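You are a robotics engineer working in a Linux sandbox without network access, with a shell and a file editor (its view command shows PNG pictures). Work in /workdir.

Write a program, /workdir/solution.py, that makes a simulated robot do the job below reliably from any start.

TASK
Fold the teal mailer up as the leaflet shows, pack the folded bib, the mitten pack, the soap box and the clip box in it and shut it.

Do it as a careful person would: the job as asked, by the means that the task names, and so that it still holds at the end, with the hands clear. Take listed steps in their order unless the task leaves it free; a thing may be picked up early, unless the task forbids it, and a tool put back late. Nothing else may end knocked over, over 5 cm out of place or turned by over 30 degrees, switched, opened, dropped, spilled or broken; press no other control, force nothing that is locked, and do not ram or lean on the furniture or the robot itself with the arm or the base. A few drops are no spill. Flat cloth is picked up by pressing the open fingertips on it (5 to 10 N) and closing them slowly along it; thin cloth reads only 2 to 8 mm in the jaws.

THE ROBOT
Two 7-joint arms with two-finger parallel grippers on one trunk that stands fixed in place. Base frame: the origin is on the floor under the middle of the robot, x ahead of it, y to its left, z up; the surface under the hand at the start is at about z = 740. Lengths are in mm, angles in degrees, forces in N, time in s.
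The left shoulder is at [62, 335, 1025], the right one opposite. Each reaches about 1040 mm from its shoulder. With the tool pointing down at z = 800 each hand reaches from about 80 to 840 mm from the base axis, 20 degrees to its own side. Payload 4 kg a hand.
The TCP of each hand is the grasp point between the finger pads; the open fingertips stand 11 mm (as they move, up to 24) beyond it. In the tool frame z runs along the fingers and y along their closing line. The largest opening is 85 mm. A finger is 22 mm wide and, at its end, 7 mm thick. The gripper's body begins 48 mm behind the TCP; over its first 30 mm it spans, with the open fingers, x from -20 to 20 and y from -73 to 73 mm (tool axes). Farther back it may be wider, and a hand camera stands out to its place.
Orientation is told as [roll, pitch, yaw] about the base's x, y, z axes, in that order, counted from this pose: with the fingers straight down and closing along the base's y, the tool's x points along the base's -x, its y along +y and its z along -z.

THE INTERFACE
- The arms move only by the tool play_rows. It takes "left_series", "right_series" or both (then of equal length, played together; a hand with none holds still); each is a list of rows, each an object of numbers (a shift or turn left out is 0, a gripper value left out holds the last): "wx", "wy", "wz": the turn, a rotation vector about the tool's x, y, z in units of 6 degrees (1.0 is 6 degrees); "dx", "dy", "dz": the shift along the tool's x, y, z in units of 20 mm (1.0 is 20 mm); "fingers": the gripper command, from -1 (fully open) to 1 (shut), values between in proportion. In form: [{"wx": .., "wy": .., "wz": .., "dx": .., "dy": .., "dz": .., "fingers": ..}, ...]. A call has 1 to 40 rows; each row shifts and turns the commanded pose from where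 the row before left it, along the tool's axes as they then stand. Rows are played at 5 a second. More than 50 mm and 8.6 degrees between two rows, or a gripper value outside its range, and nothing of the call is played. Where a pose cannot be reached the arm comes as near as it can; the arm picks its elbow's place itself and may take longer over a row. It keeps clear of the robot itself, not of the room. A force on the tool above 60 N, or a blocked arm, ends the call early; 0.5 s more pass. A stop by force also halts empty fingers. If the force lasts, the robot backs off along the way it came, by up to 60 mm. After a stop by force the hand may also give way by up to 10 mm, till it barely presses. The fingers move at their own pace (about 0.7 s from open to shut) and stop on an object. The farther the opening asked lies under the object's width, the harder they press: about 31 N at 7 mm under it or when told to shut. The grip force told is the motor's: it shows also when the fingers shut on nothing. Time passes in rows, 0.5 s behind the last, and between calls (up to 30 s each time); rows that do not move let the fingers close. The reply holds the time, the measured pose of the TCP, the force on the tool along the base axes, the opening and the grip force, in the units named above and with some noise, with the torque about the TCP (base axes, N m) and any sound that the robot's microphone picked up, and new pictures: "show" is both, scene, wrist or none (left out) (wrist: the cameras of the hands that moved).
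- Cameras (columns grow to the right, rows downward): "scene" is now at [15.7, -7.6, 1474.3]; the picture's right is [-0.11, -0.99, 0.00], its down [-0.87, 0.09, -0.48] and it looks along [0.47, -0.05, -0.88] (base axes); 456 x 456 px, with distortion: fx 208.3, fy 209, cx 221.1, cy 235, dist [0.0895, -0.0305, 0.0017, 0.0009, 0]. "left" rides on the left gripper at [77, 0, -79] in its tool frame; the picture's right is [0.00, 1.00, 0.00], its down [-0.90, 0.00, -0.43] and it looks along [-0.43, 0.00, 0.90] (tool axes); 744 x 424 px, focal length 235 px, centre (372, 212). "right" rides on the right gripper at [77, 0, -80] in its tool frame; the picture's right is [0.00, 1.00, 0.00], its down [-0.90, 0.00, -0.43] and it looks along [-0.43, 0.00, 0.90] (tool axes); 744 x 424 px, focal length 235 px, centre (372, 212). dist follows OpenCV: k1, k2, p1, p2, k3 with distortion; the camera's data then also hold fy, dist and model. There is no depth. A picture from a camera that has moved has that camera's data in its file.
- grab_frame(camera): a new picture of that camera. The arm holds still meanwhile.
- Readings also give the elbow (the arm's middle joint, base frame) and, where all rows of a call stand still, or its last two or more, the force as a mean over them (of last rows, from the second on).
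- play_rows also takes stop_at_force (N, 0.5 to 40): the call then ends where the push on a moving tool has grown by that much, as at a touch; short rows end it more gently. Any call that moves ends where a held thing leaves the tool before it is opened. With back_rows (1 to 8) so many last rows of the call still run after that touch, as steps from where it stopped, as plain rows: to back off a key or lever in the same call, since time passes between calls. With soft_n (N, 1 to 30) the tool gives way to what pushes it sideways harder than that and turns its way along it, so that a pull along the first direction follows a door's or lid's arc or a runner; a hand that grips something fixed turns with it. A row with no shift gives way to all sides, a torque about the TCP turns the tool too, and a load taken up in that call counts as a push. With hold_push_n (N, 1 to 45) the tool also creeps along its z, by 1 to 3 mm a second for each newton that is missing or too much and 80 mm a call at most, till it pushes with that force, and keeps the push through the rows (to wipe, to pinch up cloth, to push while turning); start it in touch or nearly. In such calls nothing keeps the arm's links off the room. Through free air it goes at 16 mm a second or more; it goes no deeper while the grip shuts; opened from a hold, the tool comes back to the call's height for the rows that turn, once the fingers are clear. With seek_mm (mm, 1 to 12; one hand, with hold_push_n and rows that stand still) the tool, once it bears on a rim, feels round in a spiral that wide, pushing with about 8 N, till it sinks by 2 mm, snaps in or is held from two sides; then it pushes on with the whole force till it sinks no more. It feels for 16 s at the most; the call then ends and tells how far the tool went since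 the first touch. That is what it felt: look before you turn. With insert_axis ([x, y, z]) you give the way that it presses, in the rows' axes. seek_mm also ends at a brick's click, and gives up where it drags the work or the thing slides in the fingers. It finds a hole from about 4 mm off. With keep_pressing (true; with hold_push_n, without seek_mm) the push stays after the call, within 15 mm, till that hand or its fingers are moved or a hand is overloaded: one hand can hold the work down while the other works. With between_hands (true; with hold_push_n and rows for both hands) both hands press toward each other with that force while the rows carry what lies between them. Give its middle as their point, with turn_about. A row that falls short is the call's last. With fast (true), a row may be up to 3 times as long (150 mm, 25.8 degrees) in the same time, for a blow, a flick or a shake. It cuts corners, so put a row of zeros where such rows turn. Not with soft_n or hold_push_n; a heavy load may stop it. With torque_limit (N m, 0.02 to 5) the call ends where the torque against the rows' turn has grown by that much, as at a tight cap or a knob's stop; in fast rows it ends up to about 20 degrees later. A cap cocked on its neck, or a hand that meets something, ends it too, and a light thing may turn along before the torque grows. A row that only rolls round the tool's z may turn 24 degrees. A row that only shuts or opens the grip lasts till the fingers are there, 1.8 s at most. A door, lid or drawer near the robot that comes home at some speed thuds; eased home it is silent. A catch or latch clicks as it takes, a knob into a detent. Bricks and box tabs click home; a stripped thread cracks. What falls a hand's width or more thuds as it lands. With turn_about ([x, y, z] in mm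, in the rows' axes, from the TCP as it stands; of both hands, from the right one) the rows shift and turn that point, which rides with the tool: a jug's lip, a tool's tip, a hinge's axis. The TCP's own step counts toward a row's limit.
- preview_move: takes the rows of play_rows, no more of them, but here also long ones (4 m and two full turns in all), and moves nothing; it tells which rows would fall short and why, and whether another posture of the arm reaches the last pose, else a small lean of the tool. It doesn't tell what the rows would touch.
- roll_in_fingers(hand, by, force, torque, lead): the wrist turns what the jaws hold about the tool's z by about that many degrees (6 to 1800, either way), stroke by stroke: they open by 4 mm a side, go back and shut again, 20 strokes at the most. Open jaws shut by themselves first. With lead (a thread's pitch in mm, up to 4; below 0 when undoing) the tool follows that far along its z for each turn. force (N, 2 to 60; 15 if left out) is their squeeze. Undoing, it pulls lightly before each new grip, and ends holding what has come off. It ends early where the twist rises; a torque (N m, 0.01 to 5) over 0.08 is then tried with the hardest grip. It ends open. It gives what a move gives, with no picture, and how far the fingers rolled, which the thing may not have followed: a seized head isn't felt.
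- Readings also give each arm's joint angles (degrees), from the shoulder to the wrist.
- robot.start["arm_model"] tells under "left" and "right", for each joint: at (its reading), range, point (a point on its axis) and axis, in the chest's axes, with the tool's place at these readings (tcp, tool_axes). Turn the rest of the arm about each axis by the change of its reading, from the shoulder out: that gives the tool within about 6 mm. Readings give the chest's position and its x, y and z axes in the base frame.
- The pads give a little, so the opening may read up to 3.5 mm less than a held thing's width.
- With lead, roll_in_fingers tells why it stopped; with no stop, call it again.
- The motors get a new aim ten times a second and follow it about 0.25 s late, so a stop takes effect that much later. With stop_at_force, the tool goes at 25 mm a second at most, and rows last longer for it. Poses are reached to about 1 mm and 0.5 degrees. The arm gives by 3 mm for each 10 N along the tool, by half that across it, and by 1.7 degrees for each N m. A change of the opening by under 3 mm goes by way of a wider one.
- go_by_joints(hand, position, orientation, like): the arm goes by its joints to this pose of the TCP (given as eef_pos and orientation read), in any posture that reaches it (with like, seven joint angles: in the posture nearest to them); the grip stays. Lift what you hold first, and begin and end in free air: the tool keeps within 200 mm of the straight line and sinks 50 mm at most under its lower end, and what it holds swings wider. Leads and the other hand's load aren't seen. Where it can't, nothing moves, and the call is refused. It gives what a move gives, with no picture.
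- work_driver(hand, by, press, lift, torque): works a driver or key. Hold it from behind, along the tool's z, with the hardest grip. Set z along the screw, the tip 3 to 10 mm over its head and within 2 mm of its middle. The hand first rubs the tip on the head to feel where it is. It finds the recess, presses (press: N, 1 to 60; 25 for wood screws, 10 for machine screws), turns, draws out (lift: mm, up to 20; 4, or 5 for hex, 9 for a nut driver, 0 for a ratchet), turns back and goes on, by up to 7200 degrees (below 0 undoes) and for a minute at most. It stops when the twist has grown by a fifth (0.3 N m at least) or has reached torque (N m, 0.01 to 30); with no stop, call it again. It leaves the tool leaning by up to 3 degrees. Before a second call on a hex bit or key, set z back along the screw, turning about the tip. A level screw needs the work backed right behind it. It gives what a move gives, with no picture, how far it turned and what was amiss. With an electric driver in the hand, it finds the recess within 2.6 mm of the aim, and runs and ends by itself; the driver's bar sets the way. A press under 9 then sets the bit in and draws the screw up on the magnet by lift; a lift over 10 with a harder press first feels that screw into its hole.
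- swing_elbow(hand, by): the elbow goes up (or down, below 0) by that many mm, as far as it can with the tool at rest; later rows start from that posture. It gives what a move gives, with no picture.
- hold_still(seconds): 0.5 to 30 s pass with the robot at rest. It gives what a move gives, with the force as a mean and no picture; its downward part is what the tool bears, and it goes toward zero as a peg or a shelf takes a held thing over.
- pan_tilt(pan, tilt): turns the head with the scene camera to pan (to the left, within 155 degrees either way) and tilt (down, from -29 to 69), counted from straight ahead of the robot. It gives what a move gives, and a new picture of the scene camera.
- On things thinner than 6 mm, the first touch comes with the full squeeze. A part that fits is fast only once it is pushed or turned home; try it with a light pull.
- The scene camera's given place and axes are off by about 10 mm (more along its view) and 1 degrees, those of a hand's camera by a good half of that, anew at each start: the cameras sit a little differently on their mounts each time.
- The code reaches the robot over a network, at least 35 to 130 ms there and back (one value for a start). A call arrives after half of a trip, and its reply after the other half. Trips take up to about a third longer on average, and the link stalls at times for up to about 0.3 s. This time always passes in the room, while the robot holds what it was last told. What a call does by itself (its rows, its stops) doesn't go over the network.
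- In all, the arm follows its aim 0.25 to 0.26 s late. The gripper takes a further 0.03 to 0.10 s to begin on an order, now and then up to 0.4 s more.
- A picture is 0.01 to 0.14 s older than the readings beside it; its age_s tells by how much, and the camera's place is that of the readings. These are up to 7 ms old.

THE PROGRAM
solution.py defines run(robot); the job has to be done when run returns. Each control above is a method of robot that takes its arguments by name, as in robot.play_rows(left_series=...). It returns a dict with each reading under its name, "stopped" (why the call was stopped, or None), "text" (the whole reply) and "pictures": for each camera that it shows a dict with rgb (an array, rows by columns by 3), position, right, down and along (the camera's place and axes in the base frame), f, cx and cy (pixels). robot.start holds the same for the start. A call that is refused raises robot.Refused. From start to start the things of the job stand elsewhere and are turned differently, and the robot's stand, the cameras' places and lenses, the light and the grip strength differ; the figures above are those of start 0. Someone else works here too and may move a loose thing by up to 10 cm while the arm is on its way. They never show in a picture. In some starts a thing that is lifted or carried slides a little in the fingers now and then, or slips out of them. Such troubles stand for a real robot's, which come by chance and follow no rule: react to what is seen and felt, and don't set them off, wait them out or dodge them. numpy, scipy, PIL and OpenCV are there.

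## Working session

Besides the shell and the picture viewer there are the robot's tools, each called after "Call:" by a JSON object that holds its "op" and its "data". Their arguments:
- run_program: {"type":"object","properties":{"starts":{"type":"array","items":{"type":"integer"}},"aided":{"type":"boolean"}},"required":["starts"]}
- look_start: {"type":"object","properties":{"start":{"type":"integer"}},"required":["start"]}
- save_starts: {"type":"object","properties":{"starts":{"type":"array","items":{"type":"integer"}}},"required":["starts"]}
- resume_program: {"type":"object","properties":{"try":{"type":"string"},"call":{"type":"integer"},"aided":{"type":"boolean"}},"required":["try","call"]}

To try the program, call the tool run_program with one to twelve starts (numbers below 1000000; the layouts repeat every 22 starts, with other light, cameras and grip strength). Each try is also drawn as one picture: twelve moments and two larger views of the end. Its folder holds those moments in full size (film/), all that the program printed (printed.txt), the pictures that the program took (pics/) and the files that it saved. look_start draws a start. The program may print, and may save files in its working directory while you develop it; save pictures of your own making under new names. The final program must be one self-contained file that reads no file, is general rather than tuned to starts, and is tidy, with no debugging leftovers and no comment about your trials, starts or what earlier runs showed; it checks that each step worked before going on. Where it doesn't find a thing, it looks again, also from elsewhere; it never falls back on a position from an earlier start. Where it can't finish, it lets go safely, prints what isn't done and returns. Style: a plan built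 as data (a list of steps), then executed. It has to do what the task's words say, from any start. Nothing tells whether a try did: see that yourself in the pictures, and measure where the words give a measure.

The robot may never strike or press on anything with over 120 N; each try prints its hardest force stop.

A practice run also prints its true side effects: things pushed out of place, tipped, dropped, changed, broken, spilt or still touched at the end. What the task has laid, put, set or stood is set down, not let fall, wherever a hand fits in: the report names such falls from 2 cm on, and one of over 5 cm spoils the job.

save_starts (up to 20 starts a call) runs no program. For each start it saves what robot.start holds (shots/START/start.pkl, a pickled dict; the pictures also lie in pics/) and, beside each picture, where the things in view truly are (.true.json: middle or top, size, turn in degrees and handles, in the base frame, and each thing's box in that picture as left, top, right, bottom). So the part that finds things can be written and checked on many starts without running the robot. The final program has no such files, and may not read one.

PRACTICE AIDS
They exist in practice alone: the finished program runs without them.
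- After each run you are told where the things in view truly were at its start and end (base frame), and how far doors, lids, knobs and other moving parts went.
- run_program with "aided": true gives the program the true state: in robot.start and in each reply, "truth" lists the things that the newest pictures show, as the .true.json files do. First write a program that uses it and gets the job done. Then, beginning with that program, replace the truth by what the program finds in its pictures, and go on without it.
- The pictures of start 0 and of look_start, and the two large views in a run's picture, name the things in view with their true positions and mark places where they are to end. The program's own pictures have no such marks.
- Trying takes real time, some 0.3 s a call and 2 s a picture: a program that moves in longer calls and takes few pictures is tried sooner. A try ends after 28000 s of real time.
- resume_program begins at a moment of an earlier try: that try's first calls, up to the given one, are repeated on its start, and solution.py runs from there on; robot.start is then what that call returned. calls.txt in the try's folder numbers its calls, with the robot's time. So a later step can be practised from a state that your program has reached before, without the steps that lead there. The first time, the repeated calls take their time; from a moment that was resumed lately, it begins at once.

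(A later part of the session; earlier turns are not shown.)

```bash
cd /workdir; cat src/c_vision.py
```

```text
# ---------------------------------------------------------------- seeing

def gripper_parts(width):
    """Corner points of convex pieces that cover a hand, from its fingertips' middle along the tool's axes."""
    gap, reach = width / 2, finger_reach(width)
    ring = [(cos(a), sin(a)) for a in range(0, 360, 45)]
    parts = [[(r * c, r * s, -reach - back) for back, r in ((48, 46), (150, 54), (340, 58)) for c, s in ring],
             [(x, y, -reach - back) for x in (-58, 102) for y in (-26, 26) for back in (68, 150)]]
    for side in (1, -1):
        for half, profile in ((12, [(gap, 0), (gap + 8, 0), (gap + 9, -38), (gap, -38)]),
                              (15, [(gap + 7, -8), (gap + 33, -48), (gap + 33, -58), (gap, -52)]),
                              (21, [(gap, -40), (gap + 33, -48), (73, -95), (37, -reach - 88), (5, -reach - 78)])):
            parts.append([(x, side * y, z) for x in (-half, half) for y, z in profile])
    return [np.array(part, float) for part in parts]


class View:
    """A picture from a hand's camera. A lens holds that camera's errors: shift, turn and focal length."""

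    def __init__(self, body, hand, lenses):
        picture = body.call('grab_frame', camera=hand)['pictures'][hand]
        self.hand, self.lenses = hand, lenses
        self.position = (np.array(picture['position']) - body.origin) @ TABLE_AXES
        axes = np.column_stack([picture[key] for key in ('right', 'down', 'along')])
        self.axes = Rotation.from_matrix(TABLE_AXES.T @ axes).as_matrix()
        self.focal, self.centre = picture['f'], np.array([picture['cx'], picture['cy']]) - 0.5
        rgb = np.asarray(picture['rgb'], np.float32)
        self.hidden = self._hands_in_view(body, rgb.shape[:2])
        self.rgb = rgb / self._table_colour(rgb)
        red, green, blue = np.moveaxis(gaussian_filter(self.rgb, (0.6, 0.6, 0)), -1, 0)
        self.teal = (green + blue) / 2 - red
        self.is_teal = (self.teal > 0.17 * (green + blue) + 0.015) & (abs(green - blue) < 0.3 * green)

    def _table_colour(self, rgb):
        pixels = rgb[::4, ::4][~self.hidden[::4, ::4]]
        pale = pixels[np.ptp(pixels, axis=1) < 0.3 * pixels.max(1)]
        return np.median(pale[pale.sum(1) >= np.percentile(pale.sum(1), 60)], axis=0)

    def _hands_in_view(self, body, shape):
        mask = np.zeros(shape, np.uint8)
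        for hand in HANDS:
            tip, turn = body.pose(hand)
            for part in gripper_parts(body.width(hand))[2 if hand == self.hand else 0:]:
                points = tip + part @ turn.T
                if ((points - self.position) @ self.axes[:, 2]).max() > 20:
                    pixels = np.clip(self.project(points), -3e4, 3e4).astype(np.int32)
                    cv2.fillConvexPoly(mask, cv2.convexHull(pixels), 1)
        return cv2.dilate(mask, np.ones((15, 15), np.uint8)) > 0

    def camera(self, lens=None):
        lens = self.lenses[self.hand] if lens is None else lens
        return (self.position + self.axes @ lens[:3],
                self.axes @ Rotation.from_rotvec(lens[3:6], degrees=True).as_matrix(),
                self.focal * (1 + lens[6] / 100))

    def project(self, points, lens=None):
        position, axes, focal = self.camera(lens)
        local = (points - position) @ axes
        return self.centre + focal * local[..., :2] / np.maximum(local[..., 2:], 4)

    def rays(self, pixels):
        position, axes, focal = self.camera()
        return position, np.c_[(pixels - self.centre) / focal, np.ones(len(pixels))] @ axes.T

    def sample(self, image, pixels, outside=0.0, order=1):
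        return map_coordinates(image, [pixels[..., 1], pixels[..., 0]], output=np.float32, order=order, cval=outside)

    def shows(self, pixels):
        return self.sample(self.hidden, pixels, outside=1, order=0) == 0

    def from_above(self, points):
        """The colours at a grid of points, and where they are seen."""
        pixels = self.project(points).astype(np.float32)
        return cv2.remap(self.rgb.astype(np.float32), pixels, None, cv2.INTER_LINEAR), self.shows(pixels)


class Card:
    """The mailer as the cameras see it: slabs with teal faces and folds, and brown cut edges."""

    def __init__(self):
        self.planes, self.brown, rims = {}, {}, []
        for index, (name, panel) in enumerate(PANELS.items()):
            creases = [p for p in PANELS.values() if p.parent == name] + [panel] * bool(panel.parent)
            planes, brown = [(0, 0, 1, CARD), (0, 0, -1, 0)], [False, False]
            for start, end in zip(panel.outline, np.roll(panel.outline, -1, axis=0)):
                length = np.linalg.norm(end - start)
                along = (end - start) / length
                planes.append((along[1], -along[0], 0, along[1] * start[0] - along[0] * start[1]))
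                brown.append(not any(abs((np.array([start, end]) - p.hinge[:2]) @ p.axis[1::-1]).max() < 0.1
                                     for p in creases))
                count = int(np.ceil(length / 4))
                rims += [(index, *(start + along * length * (k + 0.5) / count), z, *along, 0)
                         for k in range(count) for z in (0, CARD)]
            self.planes[name], self.brown[name] = np.array(planes, float), np.array(brown)
        rims = np.array(rims)
        self.panel, self.points, self.tangents = rims[:, 0].astype(int), rims[:, 1:4], rims[:, 4:]

    def rim(self, place, angles, chosen, ahead=0):
        """Chosen points on the panels' rims, in the table frame."""
        turns, shifts = map(np.array, zip(*folded(angles).values()))
        panel, flat = self.panel[chosen], self.points[chosen] + ahead * self.tangents[chosen]
        return laid(place, np.einsum('nij,nj->ni', turns[panel], flat) + shifts[panel])

    def hit(self, place, angles, start, rays):
        """How deep each ray first meets the card, and whether it is teal there."""
        start, rays = seen_from(place, start), rays @ rotation((0, 0, 1), place[2])
        depth, teal = np.full(len(rays), np.inf), np.zeros(len(rays), bool)
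        for name, (turn, shift) in folded(angles).items():
            normals = self.planes[name][:, :3] @ turn.T
            rate = rays @ normals.T + 1e-12
            cross = (self.planes[name][:, 3] - normals @ (start - shift)) / rate
            entries = np.where(rate < 0, cross, -np.inf)
            entry = entries.max(1)
            nearer = (entry < np.where(rate > 0, cross, np.inf).min(1)) & (entry > 0) & (entry < depth)
            depth[nearer], teal[nearer] = entry[nearer], ~self.brown[name][entries[nearer].argmax(1)]
        return depth, teal

    def borders(self, view, place, angles, names=PANELS):
        """The rim points at which the view should show teal ending: their indices, pixels and outward normals."""
        chosen = np.flatnonzero(np.isin(self.panel, [list(PANELS).index(name) for name in names]))
        points = self.rim(place, angles, chosen)
        pixels = view.project(points)
        along = view.project(self.rim(place, angles, chosen, ahead=1)) - pixels
        scale = np.linalg.norm(along, axis=1)
        position, axes, focal = view.camera()
        depth = (points - position) @ axes[:, 2]
        keep = view.shows(pixels) & (depth > 30) & (scale * depth / focal > 0.3)
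        chosen, pixels, depth = chosen[keep], pixels[keep], depth[keep]
        normals = along[keep, ::-1] * [1, -1] / scale[keep, None]
        (near_a, teal_a), (near_b, teal_b) = (self.hit(place, angles, *view.rays(pixels + side * normals))
                                              for side in (-0.5, 0.5))
        keep = (teal_a != teal_b) & (abs(np.minimum(near_a, near_b) - depth) < 6)
        return chosen[keep], pixels[keep], (normals * np.where(teal_a, 1, -1)[:, None])[keep]

    @staticmethod
    def _drop(view, pixels, normals, offsets):
        """How much the teal falls off outward, at these offsets along the normals."""
        line = pixels[:, None] + normals[:, None] * offsets[None, :, None]
        inner, outer = line - normals[:, None], line + normals[:, None]
        return (view.sample(view.teal, inner) - view.sample(view.teal, outer)) * view.shows(inner) * view.shows(outer)

    def _match(self, view, place, angles, reach):
        chosen, pixels, normals = self.borders(view, place, angles)
        offsets = np.arange(-reach - 1, reach + 1.01, 0.25)
        drop = self._drop(view, pixels, normals, offsets)
        best = (drop * (1 - 0.5 * (offsets / (reach + 1)) ** 2)).argmax(1)
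        peak = drop[np.arange(len(best)), best]
        weights = np.clip(drop - 0.6 * peak[:, None], 1e-9, None) * (abs(offsets - offsets[best, None]) < 2)
        offset = weights @ offsets / weights.sum(1)
        good = (peak > 0.035) & (abs(offset) < reach)
        return chosen[good], (pixels + normals * offset[:, None])[good], normals[good]

    def support(self, views, place, angles, names=PANELS):
        """For each border point that the views should show, from 0 to 1 how clearly they do."""
        drops = [self._drop(view, *self.borders(view, place, angles, names)[1:], np.array([-0.7, 0, 0.7])).max(1)
                 for view in views]
        return np.clip(np.concatenate(drops) / 0.07, 0, 1)

    def scan(self, views, place, angles, name, low, high):
        """The angle of one crease, between two bounds, that suits the views best; near its guess if none does."""
        names = [name]
        for child, panel in PANELS.items():
            if panel.parent in names:
                names.append(child)
        trials = sweep(low, high, 1.5 if len(names) == 1 else 0.7)
        scores = [(self.support(views, place, {**angles, name: a}, names) - 0.3).sum() for a in trials]
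        return float(trials[np.argmax(gaussian_filter(scores, 0.7) - 0.1 * abs(trials - angles[name]))])

    def fit(self, views, place, angles, free=(), lenses=None, reaches=(6, 3, 2)):
        """Refines the place and the free crease angles; with lenses, the cameras' errors as well."""
        hands = sorted({view.hand for view in views}) if lenses else []
        start = np.r_[place, [angles.get(name, 0) for name in free], np.zeros(7 * len(hands))]
        spread = np.r_[30, 30, 10, [3] * len(free), [4, 4, 5, 0.6, 0.6, 0.6, 0.5] * len(hands)]

        def unpack(x):
            return (x[:3], {**angles, **dict(zip(free, x[3:]))},
                    dict(zip(hands, x[3 + len(free):].reshape(-1, 7))))

        def misses(x, scale):
            """Pixel misses, with the large ones played down, and the pull toward the starting values."""
            place, angles, lens = unpack(x)
            pixels = np.concatenate([
                ((view.project(self.rim(place, angles, chosen), lens.get(view.hand)) - found) * normals).sum(1)
                for view, (chosen, found, normals) in zip(views, matches)])
            return np.r_[np.sign(pixels) * scale * np.sqrt(np.log1p((pixels / scale) ** 2)), 0.3 * (x - start) / spread]

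        x = np.concatenate([start[:3 + len(free)]] + [lenses[hand] for hand in hands])
        for reach in reaches:
            matches = [self._match(view, *unpack(x)[:2], reach) for view in views]
            x = least_squares(misses, x, args=(reach / 4,), x_scale=spread, max_nfev=12).x
            if lenses:
                lenses.update(unpack(x)[2])
        return unpack(x)[:2]

    def search(self, views, guess, angles, shift, swing):
        """The rough place, within a shift and a swing of the guess, at which the card covers the teal in view."""
        floor = grid(np.arange(-290, 291, 20.0), np.arange(-190, 391, 20.0), 0).reshape(-1, 3)
        probes = []
        for view in views:
            start = view.camera()[0]
            rays = laid(guess, floor) - start
            depth, _ = self.hit(guess, angles, start, rays)
            covered = np.isfinite(depth)
            near = cv2.dilate(covered.reshape(30, 30).astype(np.uint8), np.ones((5, 5), np.uint8)).ravel() > 0
            points = seen_from(guess, start + rays * np.where(covered, depth, 1)[:, None])
            vote = gaussian_filter(np.where(view.hidden, 0, 2.0 * view.is_teal - 1), 2)
            probes.append((view, vote, points[near], np.where(covered, 1.0, -1.0)[near]))
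        best = np.array(guess, float)
        for step, turn in ((16, 8), (4, 2)):
            shifts = grid(sweep(-shift, shift, step), sweep(-shift, shift, step), 0).reshape(-1, 3)
            trials = []
            for angle in best[2] + sweep(-swing, swing, turn):
                scores = sum(view.sample(vote, view.project(laid((*best[:2], angle), points) + shifts[:, None]))
                             @ signs for view, vote, points, signs in probes)
                trials.append((scores.max(), *(best[:2] + shifts[scores.argmax(), :2]), angle))
            best, shift, swing = np.array(max(trials)[1:]), step, turn
        return np.r_[best[:2], wrap(best[2])]


def teal_middle(views):
    """The middle of the largest patch of teal on the table, or None."""
    points = grid(np.arange(-700, 700, 5.0), np.arange(150, 1000, 5.0), CARD)
    votes = 0
    for view in views:
        pixels = view.project(points)
        votes = votes + (2 * view.sample(view.is_teal, pixels, order=0) - 1) * view.shows(pixels)
    count, labels, stats, _ = cv2.connectedComponentsWithStats((votes > 0).astype(np.uint8))
    if count < 2 or stats[1:, cv2.CC_STAT_AREA].max() * 25 < 30000:
        return None
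    return points[labels == 1 + stats[1:, cv2.CC_STAT_AREA].argmax()].mean(0)


def table_edge(views, place):
    """The table's near edge by the mailer, as a place on it whose v points into the table, or None."""
    best = (0, None)
    for angle in np.arange(-50, 50.1, 1.0):
        depths = np.arange(-330, 0, 2.0)
        points = laid((*place[:2], angle), grid(np.arange(-330, 331, 10.0), depths, 0))
        rises, counts = 0, 0
        for view in views:
            rgb, seen = view.from_above(points)
            seen &= view.sample(view.is_teal, view.project(points), order=0) == 0
            light = np.log(rgb.mean(-1) + 0.03)
            usable = seen[4:] & seen[:-4] & (rgb[4:].min(-1) > 0.6)
            rises = rises + (np.clip(light[4:] - light[:-4], -0.1, 0.35) * usable).sum(1)
            counts = counts + seen[4:].sum(1)
        scores = gaussian_filter(rises / (counts + 20), 1.5)
        if scores.max() > best[0]:
            best = (scores.max(), np.r_[laid((*place[:2], angle), [0, depths[2 + scores.argmax()], 0])[:2], angle])
    return best[1] if best[0] > 0.06 else None


def likeness(rgb, good, pitch):
    """Two maps: how much each colour stands out as the top of this good, and how well it tells it from others."""
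    logs = np.log(gaussian_filter(rgb, (0.7, 0.7, 0)) + 0.02)
    tint = logs[..., ::2] - logs[..., 1:2]

    def near(colour):
        return np.exp(-((tint - colour) ** 2).sum(-1) / (2 * (0.06 + 0.15 * np.linalg.norm(colour)) ** 2))

    light = logs.max(-1)
    if not any(good.colour):
        blue = gaussian_filter(tint[..., 1] - tint[..., 0], 2 / pitch)
        printed = np.clip((blue - minimum_filter(blue, int(24 / pitch))) / 0.06, 0, 1) * (abs(blue) < 0.25)
        return 3 * np.maximum(light, -0.7), gaussian_filter(printed, 3 / pitch) * np.clip(2 + 2.5 * light, 0, 1)
    own = near(good.colour)
    body = np.maximum(own, near(BAND_COLOUR)) if good.banded else own
    return body * np.clip(1.3 + light, 0, 1.3), own


def good_score(maps, good, trials):
    """How well the top of a good fits maps from likeness() at trial places, given in the maps' own mm."""
    stands_out, own, seen, pitch = maps
    half = np.array([good.length, good.width]) / 2
    turns = np.stack([[cos(trials[:, 2]), sin(trials[:, 2])], [-sin(trials[:, 2]), cos(trials[:, 2])]])

    def at(image, points):
        cells = (np.einsum('pi,ijn->npj', points, turns) + trials[:, None, :2]) / pitch
        return map_coordinates(image, [cells[..., 1], cells[..., 0]], output=np.float32, order=1, mode='nearest')

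    spread, gap, steps, visible = np.linspace(-0.85, 0.85, 9), 1 + 1.2 * pitch, [], 1
    for normal in np.array([(1, 0), (-1, 0), (0, 1), (0, -1)]):
        side = (normal + spread[:, None] * normal[::-1]) * half
        steps.append(np.tanh(at(stands_out, side - gap * normal) - at(stands_out, side + gap * normal)).mean(1))
        visible = visible * at(seen, side + gap * normal).min(1)
    us, vs = ((0.7, 0.85), (0.2, 0.7)) if good.banded else ((0.2, 0.55), (0.2, 0.45))
    inside = np.array([(a * u, b * v) for u, v, a, b in product(us, vs, (-1, 1), (-1, 1))]) * half
    return (np.mean(steps, axis=0) + np.min(steps, axis=0)) / 2 * at(own, inside).mean(1) * visible


def find_good(views, name, middle, reach, floor=0.0):
    """The best place of a good within reach (u, v) of a middle, and a score of how well it fits."""
    good, best = GOODS[name], (None, 0)
    pitch = 1.0 if max(reach) < 150 else 2.0
    corner = np.asarray(middle[:2], float) - reach - 50
    us, vs = (np.arange(0, 2 * side + 100, pitch) for side in reach)
    for view in views:
        rgb, seen = view.from_above(grid(corner[0] + us, corner[1] + vs, floor + good.height))
        maps = (*likeness(rgb, good, pitch), seen.astype(np.float32), pitch)
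        mark = gaussian_filter(maps[1] * seen, 14 / pitch)
        peaks = np.argwhere((mark == cv2.dilate(mark, np.ones((15, 15)))) & seen & (mark > 0.2 * mark.max()))
        for row, column in sorted(peaks, key=lambda cell: -mark[tuple(cell)])[:4 if any(good.colour) else 16]:
            offsets = sweep(-18, 18, 3)
            trials = np.stack(np.meshgrid(us[column] + offsets, vs[row] + offsets, np.arange(0, 180, 7.5)),
                              -1).reshape(-1, 3)
            start = trials[good_score(maps, good, trials).argmax()]
            tuned = minimize(lambda x: -good_score(maps, good, x[None])[0], start, method='Nelder-Mead',
                             options=dict(initial_simplex=start + 2 * np.eye(4, 3), xatol=0.1, maxfev=80))
            place = tuned.x + [*corner, 0]
            if -tuned.fun > best[1] and (abs(place[:2] - middle[:2]) <= reach).all():
                best = (place, -tuned.fun)
    return best


def bare_table(views, points):
    """Which points of a grid on the table top any view shows as bare table."""
    bare = False
    for view in views:
        rgb, seen = view.from_above(points)
        light = gaussian_filter(np.log(rgb.mean(-1) + 0.03), 0.7)
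        bare = bare | (seen & (rgb.min(-1) > 0.65) & (np.ptp(rgb, axis=-1) < 0.12)
                       & (np.hypot(*np.gradient(light)) < 0.04))
    return bare
```

```bash
cd /workdir; cat src/d_paths.py; sed -n 1,330p src/e_steps.py
```

```text
# ---------------------------------------------------------------- hand paths on the mailer

BACK_CREASE = np.array([0, 60.5, CARD / 2])
DOWN = upright(270)
ON_SIDE_WALL = To(np.array([109.2, -12, 63.4]), lean(0, 30, 0), 40)


def moved(to, *shift):
    return to._replace(tip=np.add(to.tip, shift))


def camera_at(u, v, z, bearing, tilt=0):
    """The open hand with its camera at this point."""
    turn = upright(bearing) @ rotation((0, 1, 0), tilt)
    return To(np.array([u, v, z]) - turn @ [77, 0, -90], turn, 85)


def pitched(to, angle):
    """A waypoint carried along as the mailer's front is raised about the back crease."""
    turn = rotation((-1, 0, 0), angle)
    return To(BACK_CREASE + turn @ (to.tip - BACK_CREASE), turn @ to.turn, pace=8)


def behind(name, angles, spot, turn):
    """The shut fingertips bearing on the outer face of a panel, at a spot of the flat blank."""
    normal = folded(angles)[name][0][:, 2]
    corner = 11 * abs(turn[:, 0] @ normal) + 7 * abs(turn[:, 1] @ normal)
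    return To(on_card(name, angles, [*spot, 0]) - normal * corner, turn, 0)


def under_front_edge(angle, depth=16, width=50):
    """Open jaws whose lower finger is a ramp under the front edge, raised about the back crease."""
    turn = lean(-90, 30, 180)
    edge = BACK_CREASE + rotation((-1, 0, 0), angle) @ [80, -183.5, 0]
    return To(edge + turn[:, 2] * depth + np.array([0, cos(30), sin(30)]) * (width / 2 - 1), turn, width, 12)


def on_front_wall(base, wall):
    """Jaws on the front wall, with base and wall at these angles from the table."""
    crease = BACK_CREASE + rotation((-1, 0, 0), base) @ [80, -121, 0]
    return To(crease + rotation((-1, 0, 0), wall) @ [0, -40, 0], lean(-90, 90 - wall, 180))


def astride_front_wall(angle, u, width):
    """Upright jaws astride the front wall, the outer pad bearing on its edge."""
    edge = on_card('front', {'front': angle}, [u, -123, 0])
    return To(edge + [0, width / 2, -26], upright(0), width, 8)


def push_back_wall(angle, angles):
    """The finger takes the lid by its far edge and slides down toward the wall; past 143 it only presses down."""
    turn = lean(ramp(angle, [40, 70], [-8, 0]), ramp(angle, [110, 135], [45, 30]), 90)
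    if angle < 90:
        edge = on_card('tuck', {'back': angle}, [45, 298, 0])
        return To(edge + [-14, ramp(angle - angles['back'], [0, 8], [32, 14]), -24], turn, 0)
    to = behind('tuck', {'back': min(angle, 143)}, (35, ramp(angle, [105, 135], [272, 110])), turn)
    return to if angle <= 143 else moved(to, 0, (143 - angle) / 6, 143 - angle)._replace(pace=3)


def push_back_ear(angle, angles):
    stages = [-15, 40, 80, 120, 150]
    turn = lean(ramp(angle, stages, [12, -10, -35, -60, -75]), ramp(angle, stages, [52, 52, 44, 33, 31]),
                ramp(angle, stages, [195, 205, 215, 225, 230]))
    return behind('right back ear', {'back': angles['back'], 'right back ear': angle},
                  (143, ramp(angle, [50, 120], [82.5, 98.5])), turn)


def push_front_ear(angle, angles):
    return behind('right front ear', {'front': angles['front'], 'right front ear': angle}, (143, -98.5),
                  upright(ramp(angle, [60, 160], [200, 250])))


def push_side(angle, angles=None):
    spot = (ramp(angle, [8, 30], [224, 213.5]), ramp(angle, [22, 45], [-40, -28]))
    return behind('right outer', {'right outer': angle}, spot, lean(0, ramp(angle, [20, 80], [50, 25]), 180))


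def astride_side(inner, outer, z, pace=6):
    """Open jaws astride the side wall, with the faces of their pads at these u."""
    return To(np.array([(inner + outer) / 2, 0, z]), DOWN, outer - inner, pace)


def roll_down(angle):
    """The inner finger keeps on the inner wall as that swings down from level."""
    return astride_side(96.5 - 52 * cos(angle) - CARD / 2 * sin(angle), 106,
                        64 - 52 * sin(angle) + CARD / 2 * cos(angle))


def push_wing(angle, angles):
    """The lid gives way a little, first forward and then backward, as the wing is pushed round."""
    stages = [-15, 60, 110, 160]
    turn = lean(ramp(angle, stages, [25, 10, -35, -75]), ramp(angle, stages, [35, 35, 32, 30]),
                ramp(angle, stages, [200, 205, 205, 215]))
    giving = {'back': ramp(angle, [-10, 10, 90, 130], [90, 92, 92, 88]), 'right wing': angle,
              'lid': ramp(angle, [-10, 15, 60, 90, 150], [0, 9, 8, 3, -7])}
    return behind('right wing', giving, (ramp(angle, [60, 120], [136.4, 132.4]), 182), turn)


def press_tuck(angle):
    """The fingertips press on the tuck flap's edge, and on its face once it hangs down."""
    giving = {'back': ramp(angle, [90, 140], [89, 86]), 'lid': ramp(angle, [40, 90, 150], [3, 0, -4]), 'tuck': angle}
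    if angle <= 90:
        tip = on_card('tuck', giving, [38, 298, CARD / 2]) + [0, 0, CARD / 2 * sin(angle)]
    else:
        tip = on_card('tuck', giving, [38, ramp(angle, [90, 120], [278, 284]), 0]) + [0, -20, 0]
    return To(tip, upright(292), 40, 5)


def on_lid(angle, along, width):
    """The rear fingertip on the lid, so far along it from its crease."""
    return To(on_card('lid', {'back': 90, 'lid': angle}, [35, 124 + along, 0]) - [0, width / 2, 0],
              upright(180), width, 6)


def pinch_lid(angle):
    """Open jaws astride the tuck crease, one tip on the lid and the other keeping the tuck flap bent in."""
    width, tuck = ramp(angle, [25, 45], [44, 62]), ramp(angle, [45, 60, 76], [112, 110, 104])
    from_crease = width * sin(tuck + angle - 90) / sin(tuck)
    return on_lid(angle, 117.3 + CARD / 2 * sin(tuck / 2) / cos(tuck / 2) - from_crease, width)


def pinch_front(height, width):
    """The rear fingertip stays on the shut lid, while the other one closes on the front wall."""
    return To(np.array([35, -1.5, height]) - np.array([0, cos(15), sin(15)]) * width / 2, lean(270, 15, 180), width, 4)


# How a crease is bent past its mark, so that it springs back to it. The hand comes in by the `entry` offsets, follows
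# the path from `first` to `over` degrees, stays some seconds, goes back to `leave` and off by `exit`.
Bend = namedtuple('Bend', 'path first entry over seconds leave exit rest least')
BENDS = {
    'back': Bend(push_back_wall, 90, [(170, -70, 90), (120, 0, 20)], 160, 60, 80, (170, -10, 30), 91, 84),
    'back ear': Bend(push_back_ear, -40, [(70, 18, 90), (40, 18, 5), (0, 18, 0)], 163, 15, 85, (20, -20, 90), 95, 82),
    'front ear': Bend(push_front_ear, -24, [(0, 0, 90)], 152, 15, 75, (10, 0, 90), 89, 82),
    'wing': Bend(push_wing, -25, [(70, 12, 80), (40, 12, 5), (0, 12, 0)], 160, 15, 75, (50, -10, 60), 95, 86),
}


# ---------------------------------------------------------------- the steps

WORK_V = 510
SURVEY = [(230, 400, 400, 270), (230, 600, 380, 270)]
SURVEY_AGAIN = [(420, 450, 380, 240), (130, 640, 330, 200)]
LOOKOUTS = [(170, -40, 380, 270), (190, -90, 350, 215, 10)]
CALIBRATION = [(30, 40, 250, 180, 20), (130, 190, 300, 90, 10), (120, -60, 230, 270)]
OVERHEAD = (0, -70, 300, 270)
FROM_BEHIND = [(130, 170, 270, 90, 10), (170, 130, 260, 120)]
PARKED = To(np.array([310, 0, 290]), upright(180))
FINGER_ROOM = [np.array([(-u, near), (u, near), (u, far), (-u, far)])
               for u, near, far in ((275, -70, 10), (205, 0, 140))]
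SIDE_PANELS = ('outer', 'top', 'inner', 'front ear', 'back ear')
LANE = 270
CELL = 4.0
TABLE_GRID = grid(np.arange(-760, 760, CELL), np.arange(150, 1000, CELL), 0)
SEEN = 0.21

# How a good goes in: the jaws close across it (0) or along it (90), with the hand at one of some leans and the
# fingertips so high on it. It is set down at a spot, so far over the floor as the fingers need to clear the goods
# beside it, and pushed on to its place, where the gripper would not fit.
Slot = namedtuple('Slot', 'jaws leans grip_z spot gap place')
SLOTS = {
    'folded bib': Slot(0, (10, 20), 6.5, (-26, 3), 0, (-59, 3)),
    'mitten pack': Slot(0, (10, 20), 6.5, (26, 3), 0, (60, 3)),
    'soap box': Slot(90, (18,), 8, (1, 27), 13.5, (1, 27)),
    'clip box': Slot(90, (0, 10), 8, (1, -20), 12, (1, -20)),
}
Grasp = namedtuple('Grasp', 'hand jaws lean span to')


def outline_of(name):
    return np.array([(-1, -1), (1, -1), (1, 1), (-1, 1)]) * GOODS[name][:2] / 2


def corners(name, place):
    return laid(place, np.c_[outline_of(name), np.zeros(4)])


def covered(shapes):
    """The cells of the table under some convex outlines, each at its place."""
    cells = np.zeros(TABLE_GRID.shape[:2], np.uint8)
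    for place, outline in shapes:
        points = laid(place, np.c_[outline, np.zeros(len(outline))]) - TABLE_GRID[0, 0]
        cv2.fillConvexPoly(cells, np.round(points[:, :2] / CELL).astype(np.int32), 1)
    return cells > 0


def distance_to(cells):
    return cv2.distanceTransform((~cells).astype(np.uint8), cv2.DIST_L2, 5) * CELL


def hand_cloud(width):
    shares = np.linspace(0, 1, 9)[:, None, None, None]
    return np.concatenate([(part[:, None] * shares + part * (1 - shares)).reshape(-1, 3)
                           for part in gripper_parts(width)])


class Job:
    """What is known of the scene, and the steps that work on it."""

    def __init__(self, robot):
        self.body, self.card = Body(robot), Card()
        self.lenses = {hand: np.zeros(7) for hand in HANDS}
        self.place, self.angles, self.locked = np.zeros(3), {}, set()
        self.edge, self.station, self.bare, self.room = None, None, None, None
        self.goods, self.grips, self.carrier = {}, {}, None

    # ------------------------------------------------------------ looking

    def tool(self, hand, place=None):
        return Tool(self.body, hand, self.place if place is None else place, mirrored=hand == 'left')

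    @property
    def headroom(self):
        return max(150, on_card('tuck', {'back': self.angles.get('back', 0)}, [0, 298, 0])[2] + 50)

    @property
    def bench(self):
        """The frame that the hands keep their ways in: the mailer's, or the station's while the blank lies flat."""
        return self.place if self.angles else self.station

    def view(self, hand, spot=None):
        if spot:
            self.tool(hand, (*self.place[:2], self.bench[2])).fly(camera_at(*spot), self.headroom)
        return View(self.body, hand, self.lenses)

    def park(self, hand):
        tool = self.tool(hand, self.bench)
        if np.linalg.norm(tool.tip - PARKED.tip) > 80:
            tool.fly(PARKED, self.headroom)

    def survey_views(self, spots):
        for spot in spots:
            for hand in HANDS:
                self.tool(hand, (0, 0, 0)).fly(camera_at(*spot), max(230, self.headroom))
            yield from (self.view(hand) for hand in HANDS)

    def fitted(self, views, place, expected):
        """Takes over the mailer's place and angles from the views, if they bear them out."""
        angles = {**self.angles, **expected}
        free = [name for name in PANELS if name in angles and name not in self.locked]
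        for name in free:
            if name in expected:
                low = min(self.angles.get(name, 0), angles[name] - 20) - 10
                angles[name] = self.card.scan(views, place, angles, name, low, angles[name] + 30)
            elif name in ('back', 'lid'):
                angles[name] = self.card.scan(views, place, angles, name, angles[name] - 20, angles[name] + 20)
        place, angles = self.card.fit(views, place, angles, free)
        support = self.card.support(views, place, angles)
        if len(support) < 60 or support.mean() < 0.6:
            return False
        self.place, self.angles = place, angles
        return True

    def inspect(self, hand, expected=None, spots=LOOKOUTS):
        """Looks at the mailer for its place and angles; `expected` has guesses for creases that were just bent."""
        views, expected = [], expected or {}
        for spot in spots:
            views.append(self.view(hand, spot))
            if self.fitted(views, self.place, expected):
                return
            guess = self.card.search(views, self.place, {**self.angles, **expected}, 112, 32)
            if self.fitted(views, guess, expected):
                return
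        raise Trouble('the mailer is not to be made out')

    def find_blank(self, views):
        middle = teal_middle(views)
        if middle is None:
            return False
        guesses = [self.card.search(views, np.r_[laid((*middle[:2], angle), [0, -70, 0])[:2], angle], {}, 32, 16)
                   for angle in range(0, 360, 30)]
        place = max(guesses, key=lambda guess: self.card.support(views, guess, {}).mean())
        self.place, _ = self.card.fit(views, place, {}, lenses=self.lenses, reaches=(8, 4, 2))
        self.edge = table_edge(views, self.place)
        return self.edge is not None and self.card.support(views, self.place, {}).mean() > 0.75

    def find_goods(self, views, names):
        """Notes where these goods lie; tells whether all were found."""
        found = {name: find_good(views, name, (self.place[0], 600), np.array([520, 340])) for name in names}
        self.goods.update({name: place for name, (place, score) in found.items() if score > SEEN})
        return all(score > SEEN for _, score in found.values())

    def survey(self):
        views = []
        for spots in (SURVEY, SURVEY_AGAIN):
            views += self.survey_views(spots)
            if self.find_blank(views) and self.find_goods(views, GOODS):
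                self.bare = self.table_top(views)
                return
        raise Trouble('the mailer, the table edge or one of the goods is not to be found')

    def table_top(self, views):
        """The cells of the mailer's table that hold nothing but the mailer and the goods."""
        ours = covered([(self.place, panel.outline) for panel in PANELS.values()]
                       + [(place, outline_of(name)) for name, place in self.goods.items()])
        top = bare_table(views, TABLE_GRID) | (distance_to(ours) < 24)
        top &= seen_from(self.edge, TABLE_GRID)[..., 1] > 0
        labels = cv2.connectedComponents(cv2.medianBlur(top.astype(np.uint8), 3), connectivity=4)[1]
        return labels == np.median(labels[ours & top])

    def calibrate(self):
        """Finds the hand cameras' errors from views of the flat blank from all sides."""
        self.inspect('right')
        views = []
        for hand in HANDS:
            self.park(other(hand))
            views += [self.view(hand, spot) for spot in LOOKOUTS[:1] + CALIBRATION]
        self.park('right')
        self.place, _ = self.card.fit(views, self.place, {}, lenses=self.lenses, reaches=(6, 3, 2, 1.5))
        if self.card.support(views, self.place, {}).mean() < 0.8:
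            raise Trouble('the views of the blank do not agree')

    # ------------------------------------------------------------ bringing the blank to the table edge

    def by_edge(self, u, depth):
        """The place at this u that lies square to the table's edge and so far in from it."""
        along = (u - laid(self.edge, [0, depth, 0])[0]) / cos(self.edge[2])
        return np.r_[laid(self.edge, [along, depth, 0])[:2], self.edge[2]]

    def work_place(self, station):
        return self.by_edge(station[0], max(60, 83 + WORK_V - station[1]))

    def room_left(self, station):
        """For each cell of the table, how far it is from all that the blank and the fingers will sweep."""
        swing = wrap(self.place[2] - station[2])
        stops = [station + [*(self.place - station)[:2], swing], station + [0, 0, swing], station,
                 self.work_place(station)]
        return distance_to(covered([(place, panel.outline) for first, last in zip(stops, stops[1:])
                                    for place in np.linspace(first, last, 16) for panel in PANELS.values()]
                                   + [(stops[-1], outline) for outline in FINGER_ROOM]))

    def in_the_way(self, room):
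        return [name for name, place in self.goods.items() if (room[covered([(place, outline_of(name))])] < 10).any()]

    def clear_way(self):
        """Picks the station at the table's edge, and sets goods aside that the work there would touch."""
        stations = [self.by_edge(u, 83) for u in (0, -20, 20, -40, 40)]
        self.station = min(stations, key=lambda station: len(self.in_the_way(self.room_left(station))))
        self.room = self.room_left(self.station)
        for _ in range(8):
            names = self.in_the_way(self.room)
            if not names:
                return
            self.set_aside(names[0])
        raise Trouble('goods are still in the way')

    def slide_blank(self):
        """Shifts and turns the blank, stroke by stroke, till its front wall overhangs the table's edge."""
        for _ in range(26):
            swing, shift = wrap(self.station[2] - self.place[2]), (self.station - self.place)[:2]
            off = abs(seen_from(self.station, [*self.place[:2], 0])[:2]) / [12, 5]
            if off.max() > (1 if abs(swing) < 3 else 4):
                self.stroke(0, np.r_[shift * min(1, 140 / np.linalg.norm(shift)), 0])
            elif abs(swing) >= 3:
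                self.stroke(-132 * np.sign(swing), np.r_[0, 0, swing / np.ceil(abs(swing) / 24)])
            else:
                return
        raise Trouble('the blank does not come to the table edge')

    def stroke(self, u, change):
        """Drags the blank under the open fingertips, set down at this u. They slip, so they go farther than it."""
        first, last = (laid(place, [u, 0, CARD]) for place in (self.place, self.place + change))
        hand = HANDS[int(first[0] + last[0] > 0)]
        bearing = 270 + self.station[2]
        if u:
            easy = 165 if hand == 'right' else 15
            bearing = easy + wrap(self.place[2] + change[2] / 2 - easy, 180)
        slip = (last - first) * (0.19 + 1.5 / np.linalg.norm(last - first))
        start = To(first - slip, upright(bearing - 0.75 * change[2]), 85)
        self.park(other(hand))
        tool = Tool(self.body, hand)
        tool.fly(start, self.headroom)
        self.body.origin[2] += (self.bear_on(tool, start, 10) - CARD) / 2
        tool.press(10, To([*(last + slip)[:2], tool.tip[2]], upright(bearing + 0.75 * change[2]), pace=6), WAIT, WAIT)
        tool.rise(230)
        self.place = self.place + change
        self.inspect(hand, spots=[None, *LOOKOUTS])

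    @staticmethod
    def bear_on(tool, spot, force, keep=False):
        """Comes down on a spot and presses there. Gives the height of the touch."""
        tool.go(moved(spot, 0, 0, 14))
        if not tool.touch(moved(spot, 0, 0, -10).tip, 6):
            raise Trouble('the fingertips met nothing')
        height = tool.tip[2]
        tool.press(force, keep=keep)
        return height

    def pin(self, hand, spot, force):
        tool = self.tool(hand)
        tool.fly(moved(spot, 30, 0, 0), self.headroom)
        tool.go(moved(spot, 0, 0, 50))
        self.bear_on(tool, spot, force, keep=True)

    def unpin(self, hand):
        tool = self.tool(hand)
        tool.go(To(tool.tip + [0, 0, 15], pace=5), To(tool.tip + [60, 0, 90]))

    # ------------------------------------------------------------ folding

    def crease_walls(self):
        """With the back wall pinned, tips the base up by the front wall; lays it down again with that wall upright."""
        left, right = self.tool('left'), self.seize_front_edge()
        right.go(*(on_front_wall(angle, angle) for angle in sweep(60, 100, 6)))
        right.go(*(on_front_wall(angle, max(angle, 90)) for angle in sweep(100, 46, 6)))
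        left.rise(120)
        left.go(To([300, 60, 200]))
        right.go(*(on_front_wall(angle, 90) for angle in sweep(46, 6, 6)))
        self.place = self.work_place(self.station)
        right = self.tool('right')
        right.go(on_front_wall(6, 90)._replace(pace=8), on_front_wall(0, 90)._replace(pace=6),
                 *(on_front_wall(0, angle) for angle in [*sweep(90, 115, 6), *sweep(115, 62, 6)]))
        self.pin('left', To([203, 0, CARD], upright(0), 85), 22)
        right.go(To(width=40), WAIT, WAIT, To(on_front_wall(0, 62).tip + np.array([0, -cos(62), sin(62)]) * 70))
        self.inspect('right', {'back': 36, 'front': 57})
        if self.angles['back'] < 24 or self.angles['front'] < 42:
            raise Trouble('the front and back walls have not taken their creases')

    def seize_front_edge(self):
        for _ in range(3):
            self.slide_blank()
            pinned = self.place
            self.pin('left', To([92, 98, CARD], lean(90, 15, 90), 85), 18)
            self.inspect('right')
            right = self.tool('right')
            if np.hypot(*(self.place - pinned)[:2]) < 6:
                start = under_front_edge(0)
                right.fly(moved(start, 0, -15, 60), self.headroom)
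                right.go(moved(start, 0, -15, 60)._replace(pace=30), moved(start, 0, -8, 0),
                         *map(under_front_edge, sweep(0, 58, 4)), under_front_edge(59, 22, 25),
                         on_front_wall(60, 60)._replace(width=4))
                if 2 < right.grip() < 6:
                    return right
                right.go(To(width=50), WAIT, moved(under_front_edge(58), 0, -60, 40))
            self.tool('left').rise(120)
            self.inspect('right', {'back': 0})
        raise Trouble('the front wall is not to be seized')

    def bend(self, hand, crease):
        name, bend = crease if crease in PANELS else f'{hand} {crease}', BENDS[crease]
        for extra in (0, 4, 8):
            tool, angles = self.tool(hand), self.angles
            first, over = min(angles.get(name, 0), bend.first), bend.over + extra
            entry = [moved(bend.path(first, angles), *offset) for offset in bend.entry]
            tool.fly(entry[0], self.headroom)
            tool.go(*entry, *(bend.path(angle, angles) for angle in sweep(first, over, 5)))
            self.body.dwell(bend.seconds * (1 + extra / 4))
            tool.go(*(bend.path(angle, angles)._replace(pace=30) for angle in sweep(over, bend.leave, 6)),
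                    moved(bend.path(bend.leave, angles), *bend.exit))
            self.inspect(hand, {name: bend.rest})
            if self.angles[name] >= bend.least:
                return
        raise Trouble(f'the {name} crease springs back')

    def stand_walls(self):
        """Stands the back wall up, and leaves the right hand holding the front wall."""
        self.bend('right', 'back')
        self.angles.update({'left back ear': -22, 'right back ear': -22})
        self.hold_front('right', 75)
        self.unpin('left')

    def hold_front(self, hand, u):
        """Grips the front wall and holds it upright."""
        for _ in range(3):
            tool, angle = self.tool(hand), min(self.angles['front'], 90)
            width = ramp(angle, [45, 85], [62, 34])
            start = moved(astride_front_wall(angle, u, width), 0, -15, 0)._replace(pace=20)
            tool.fly(start, self.headroom)
```

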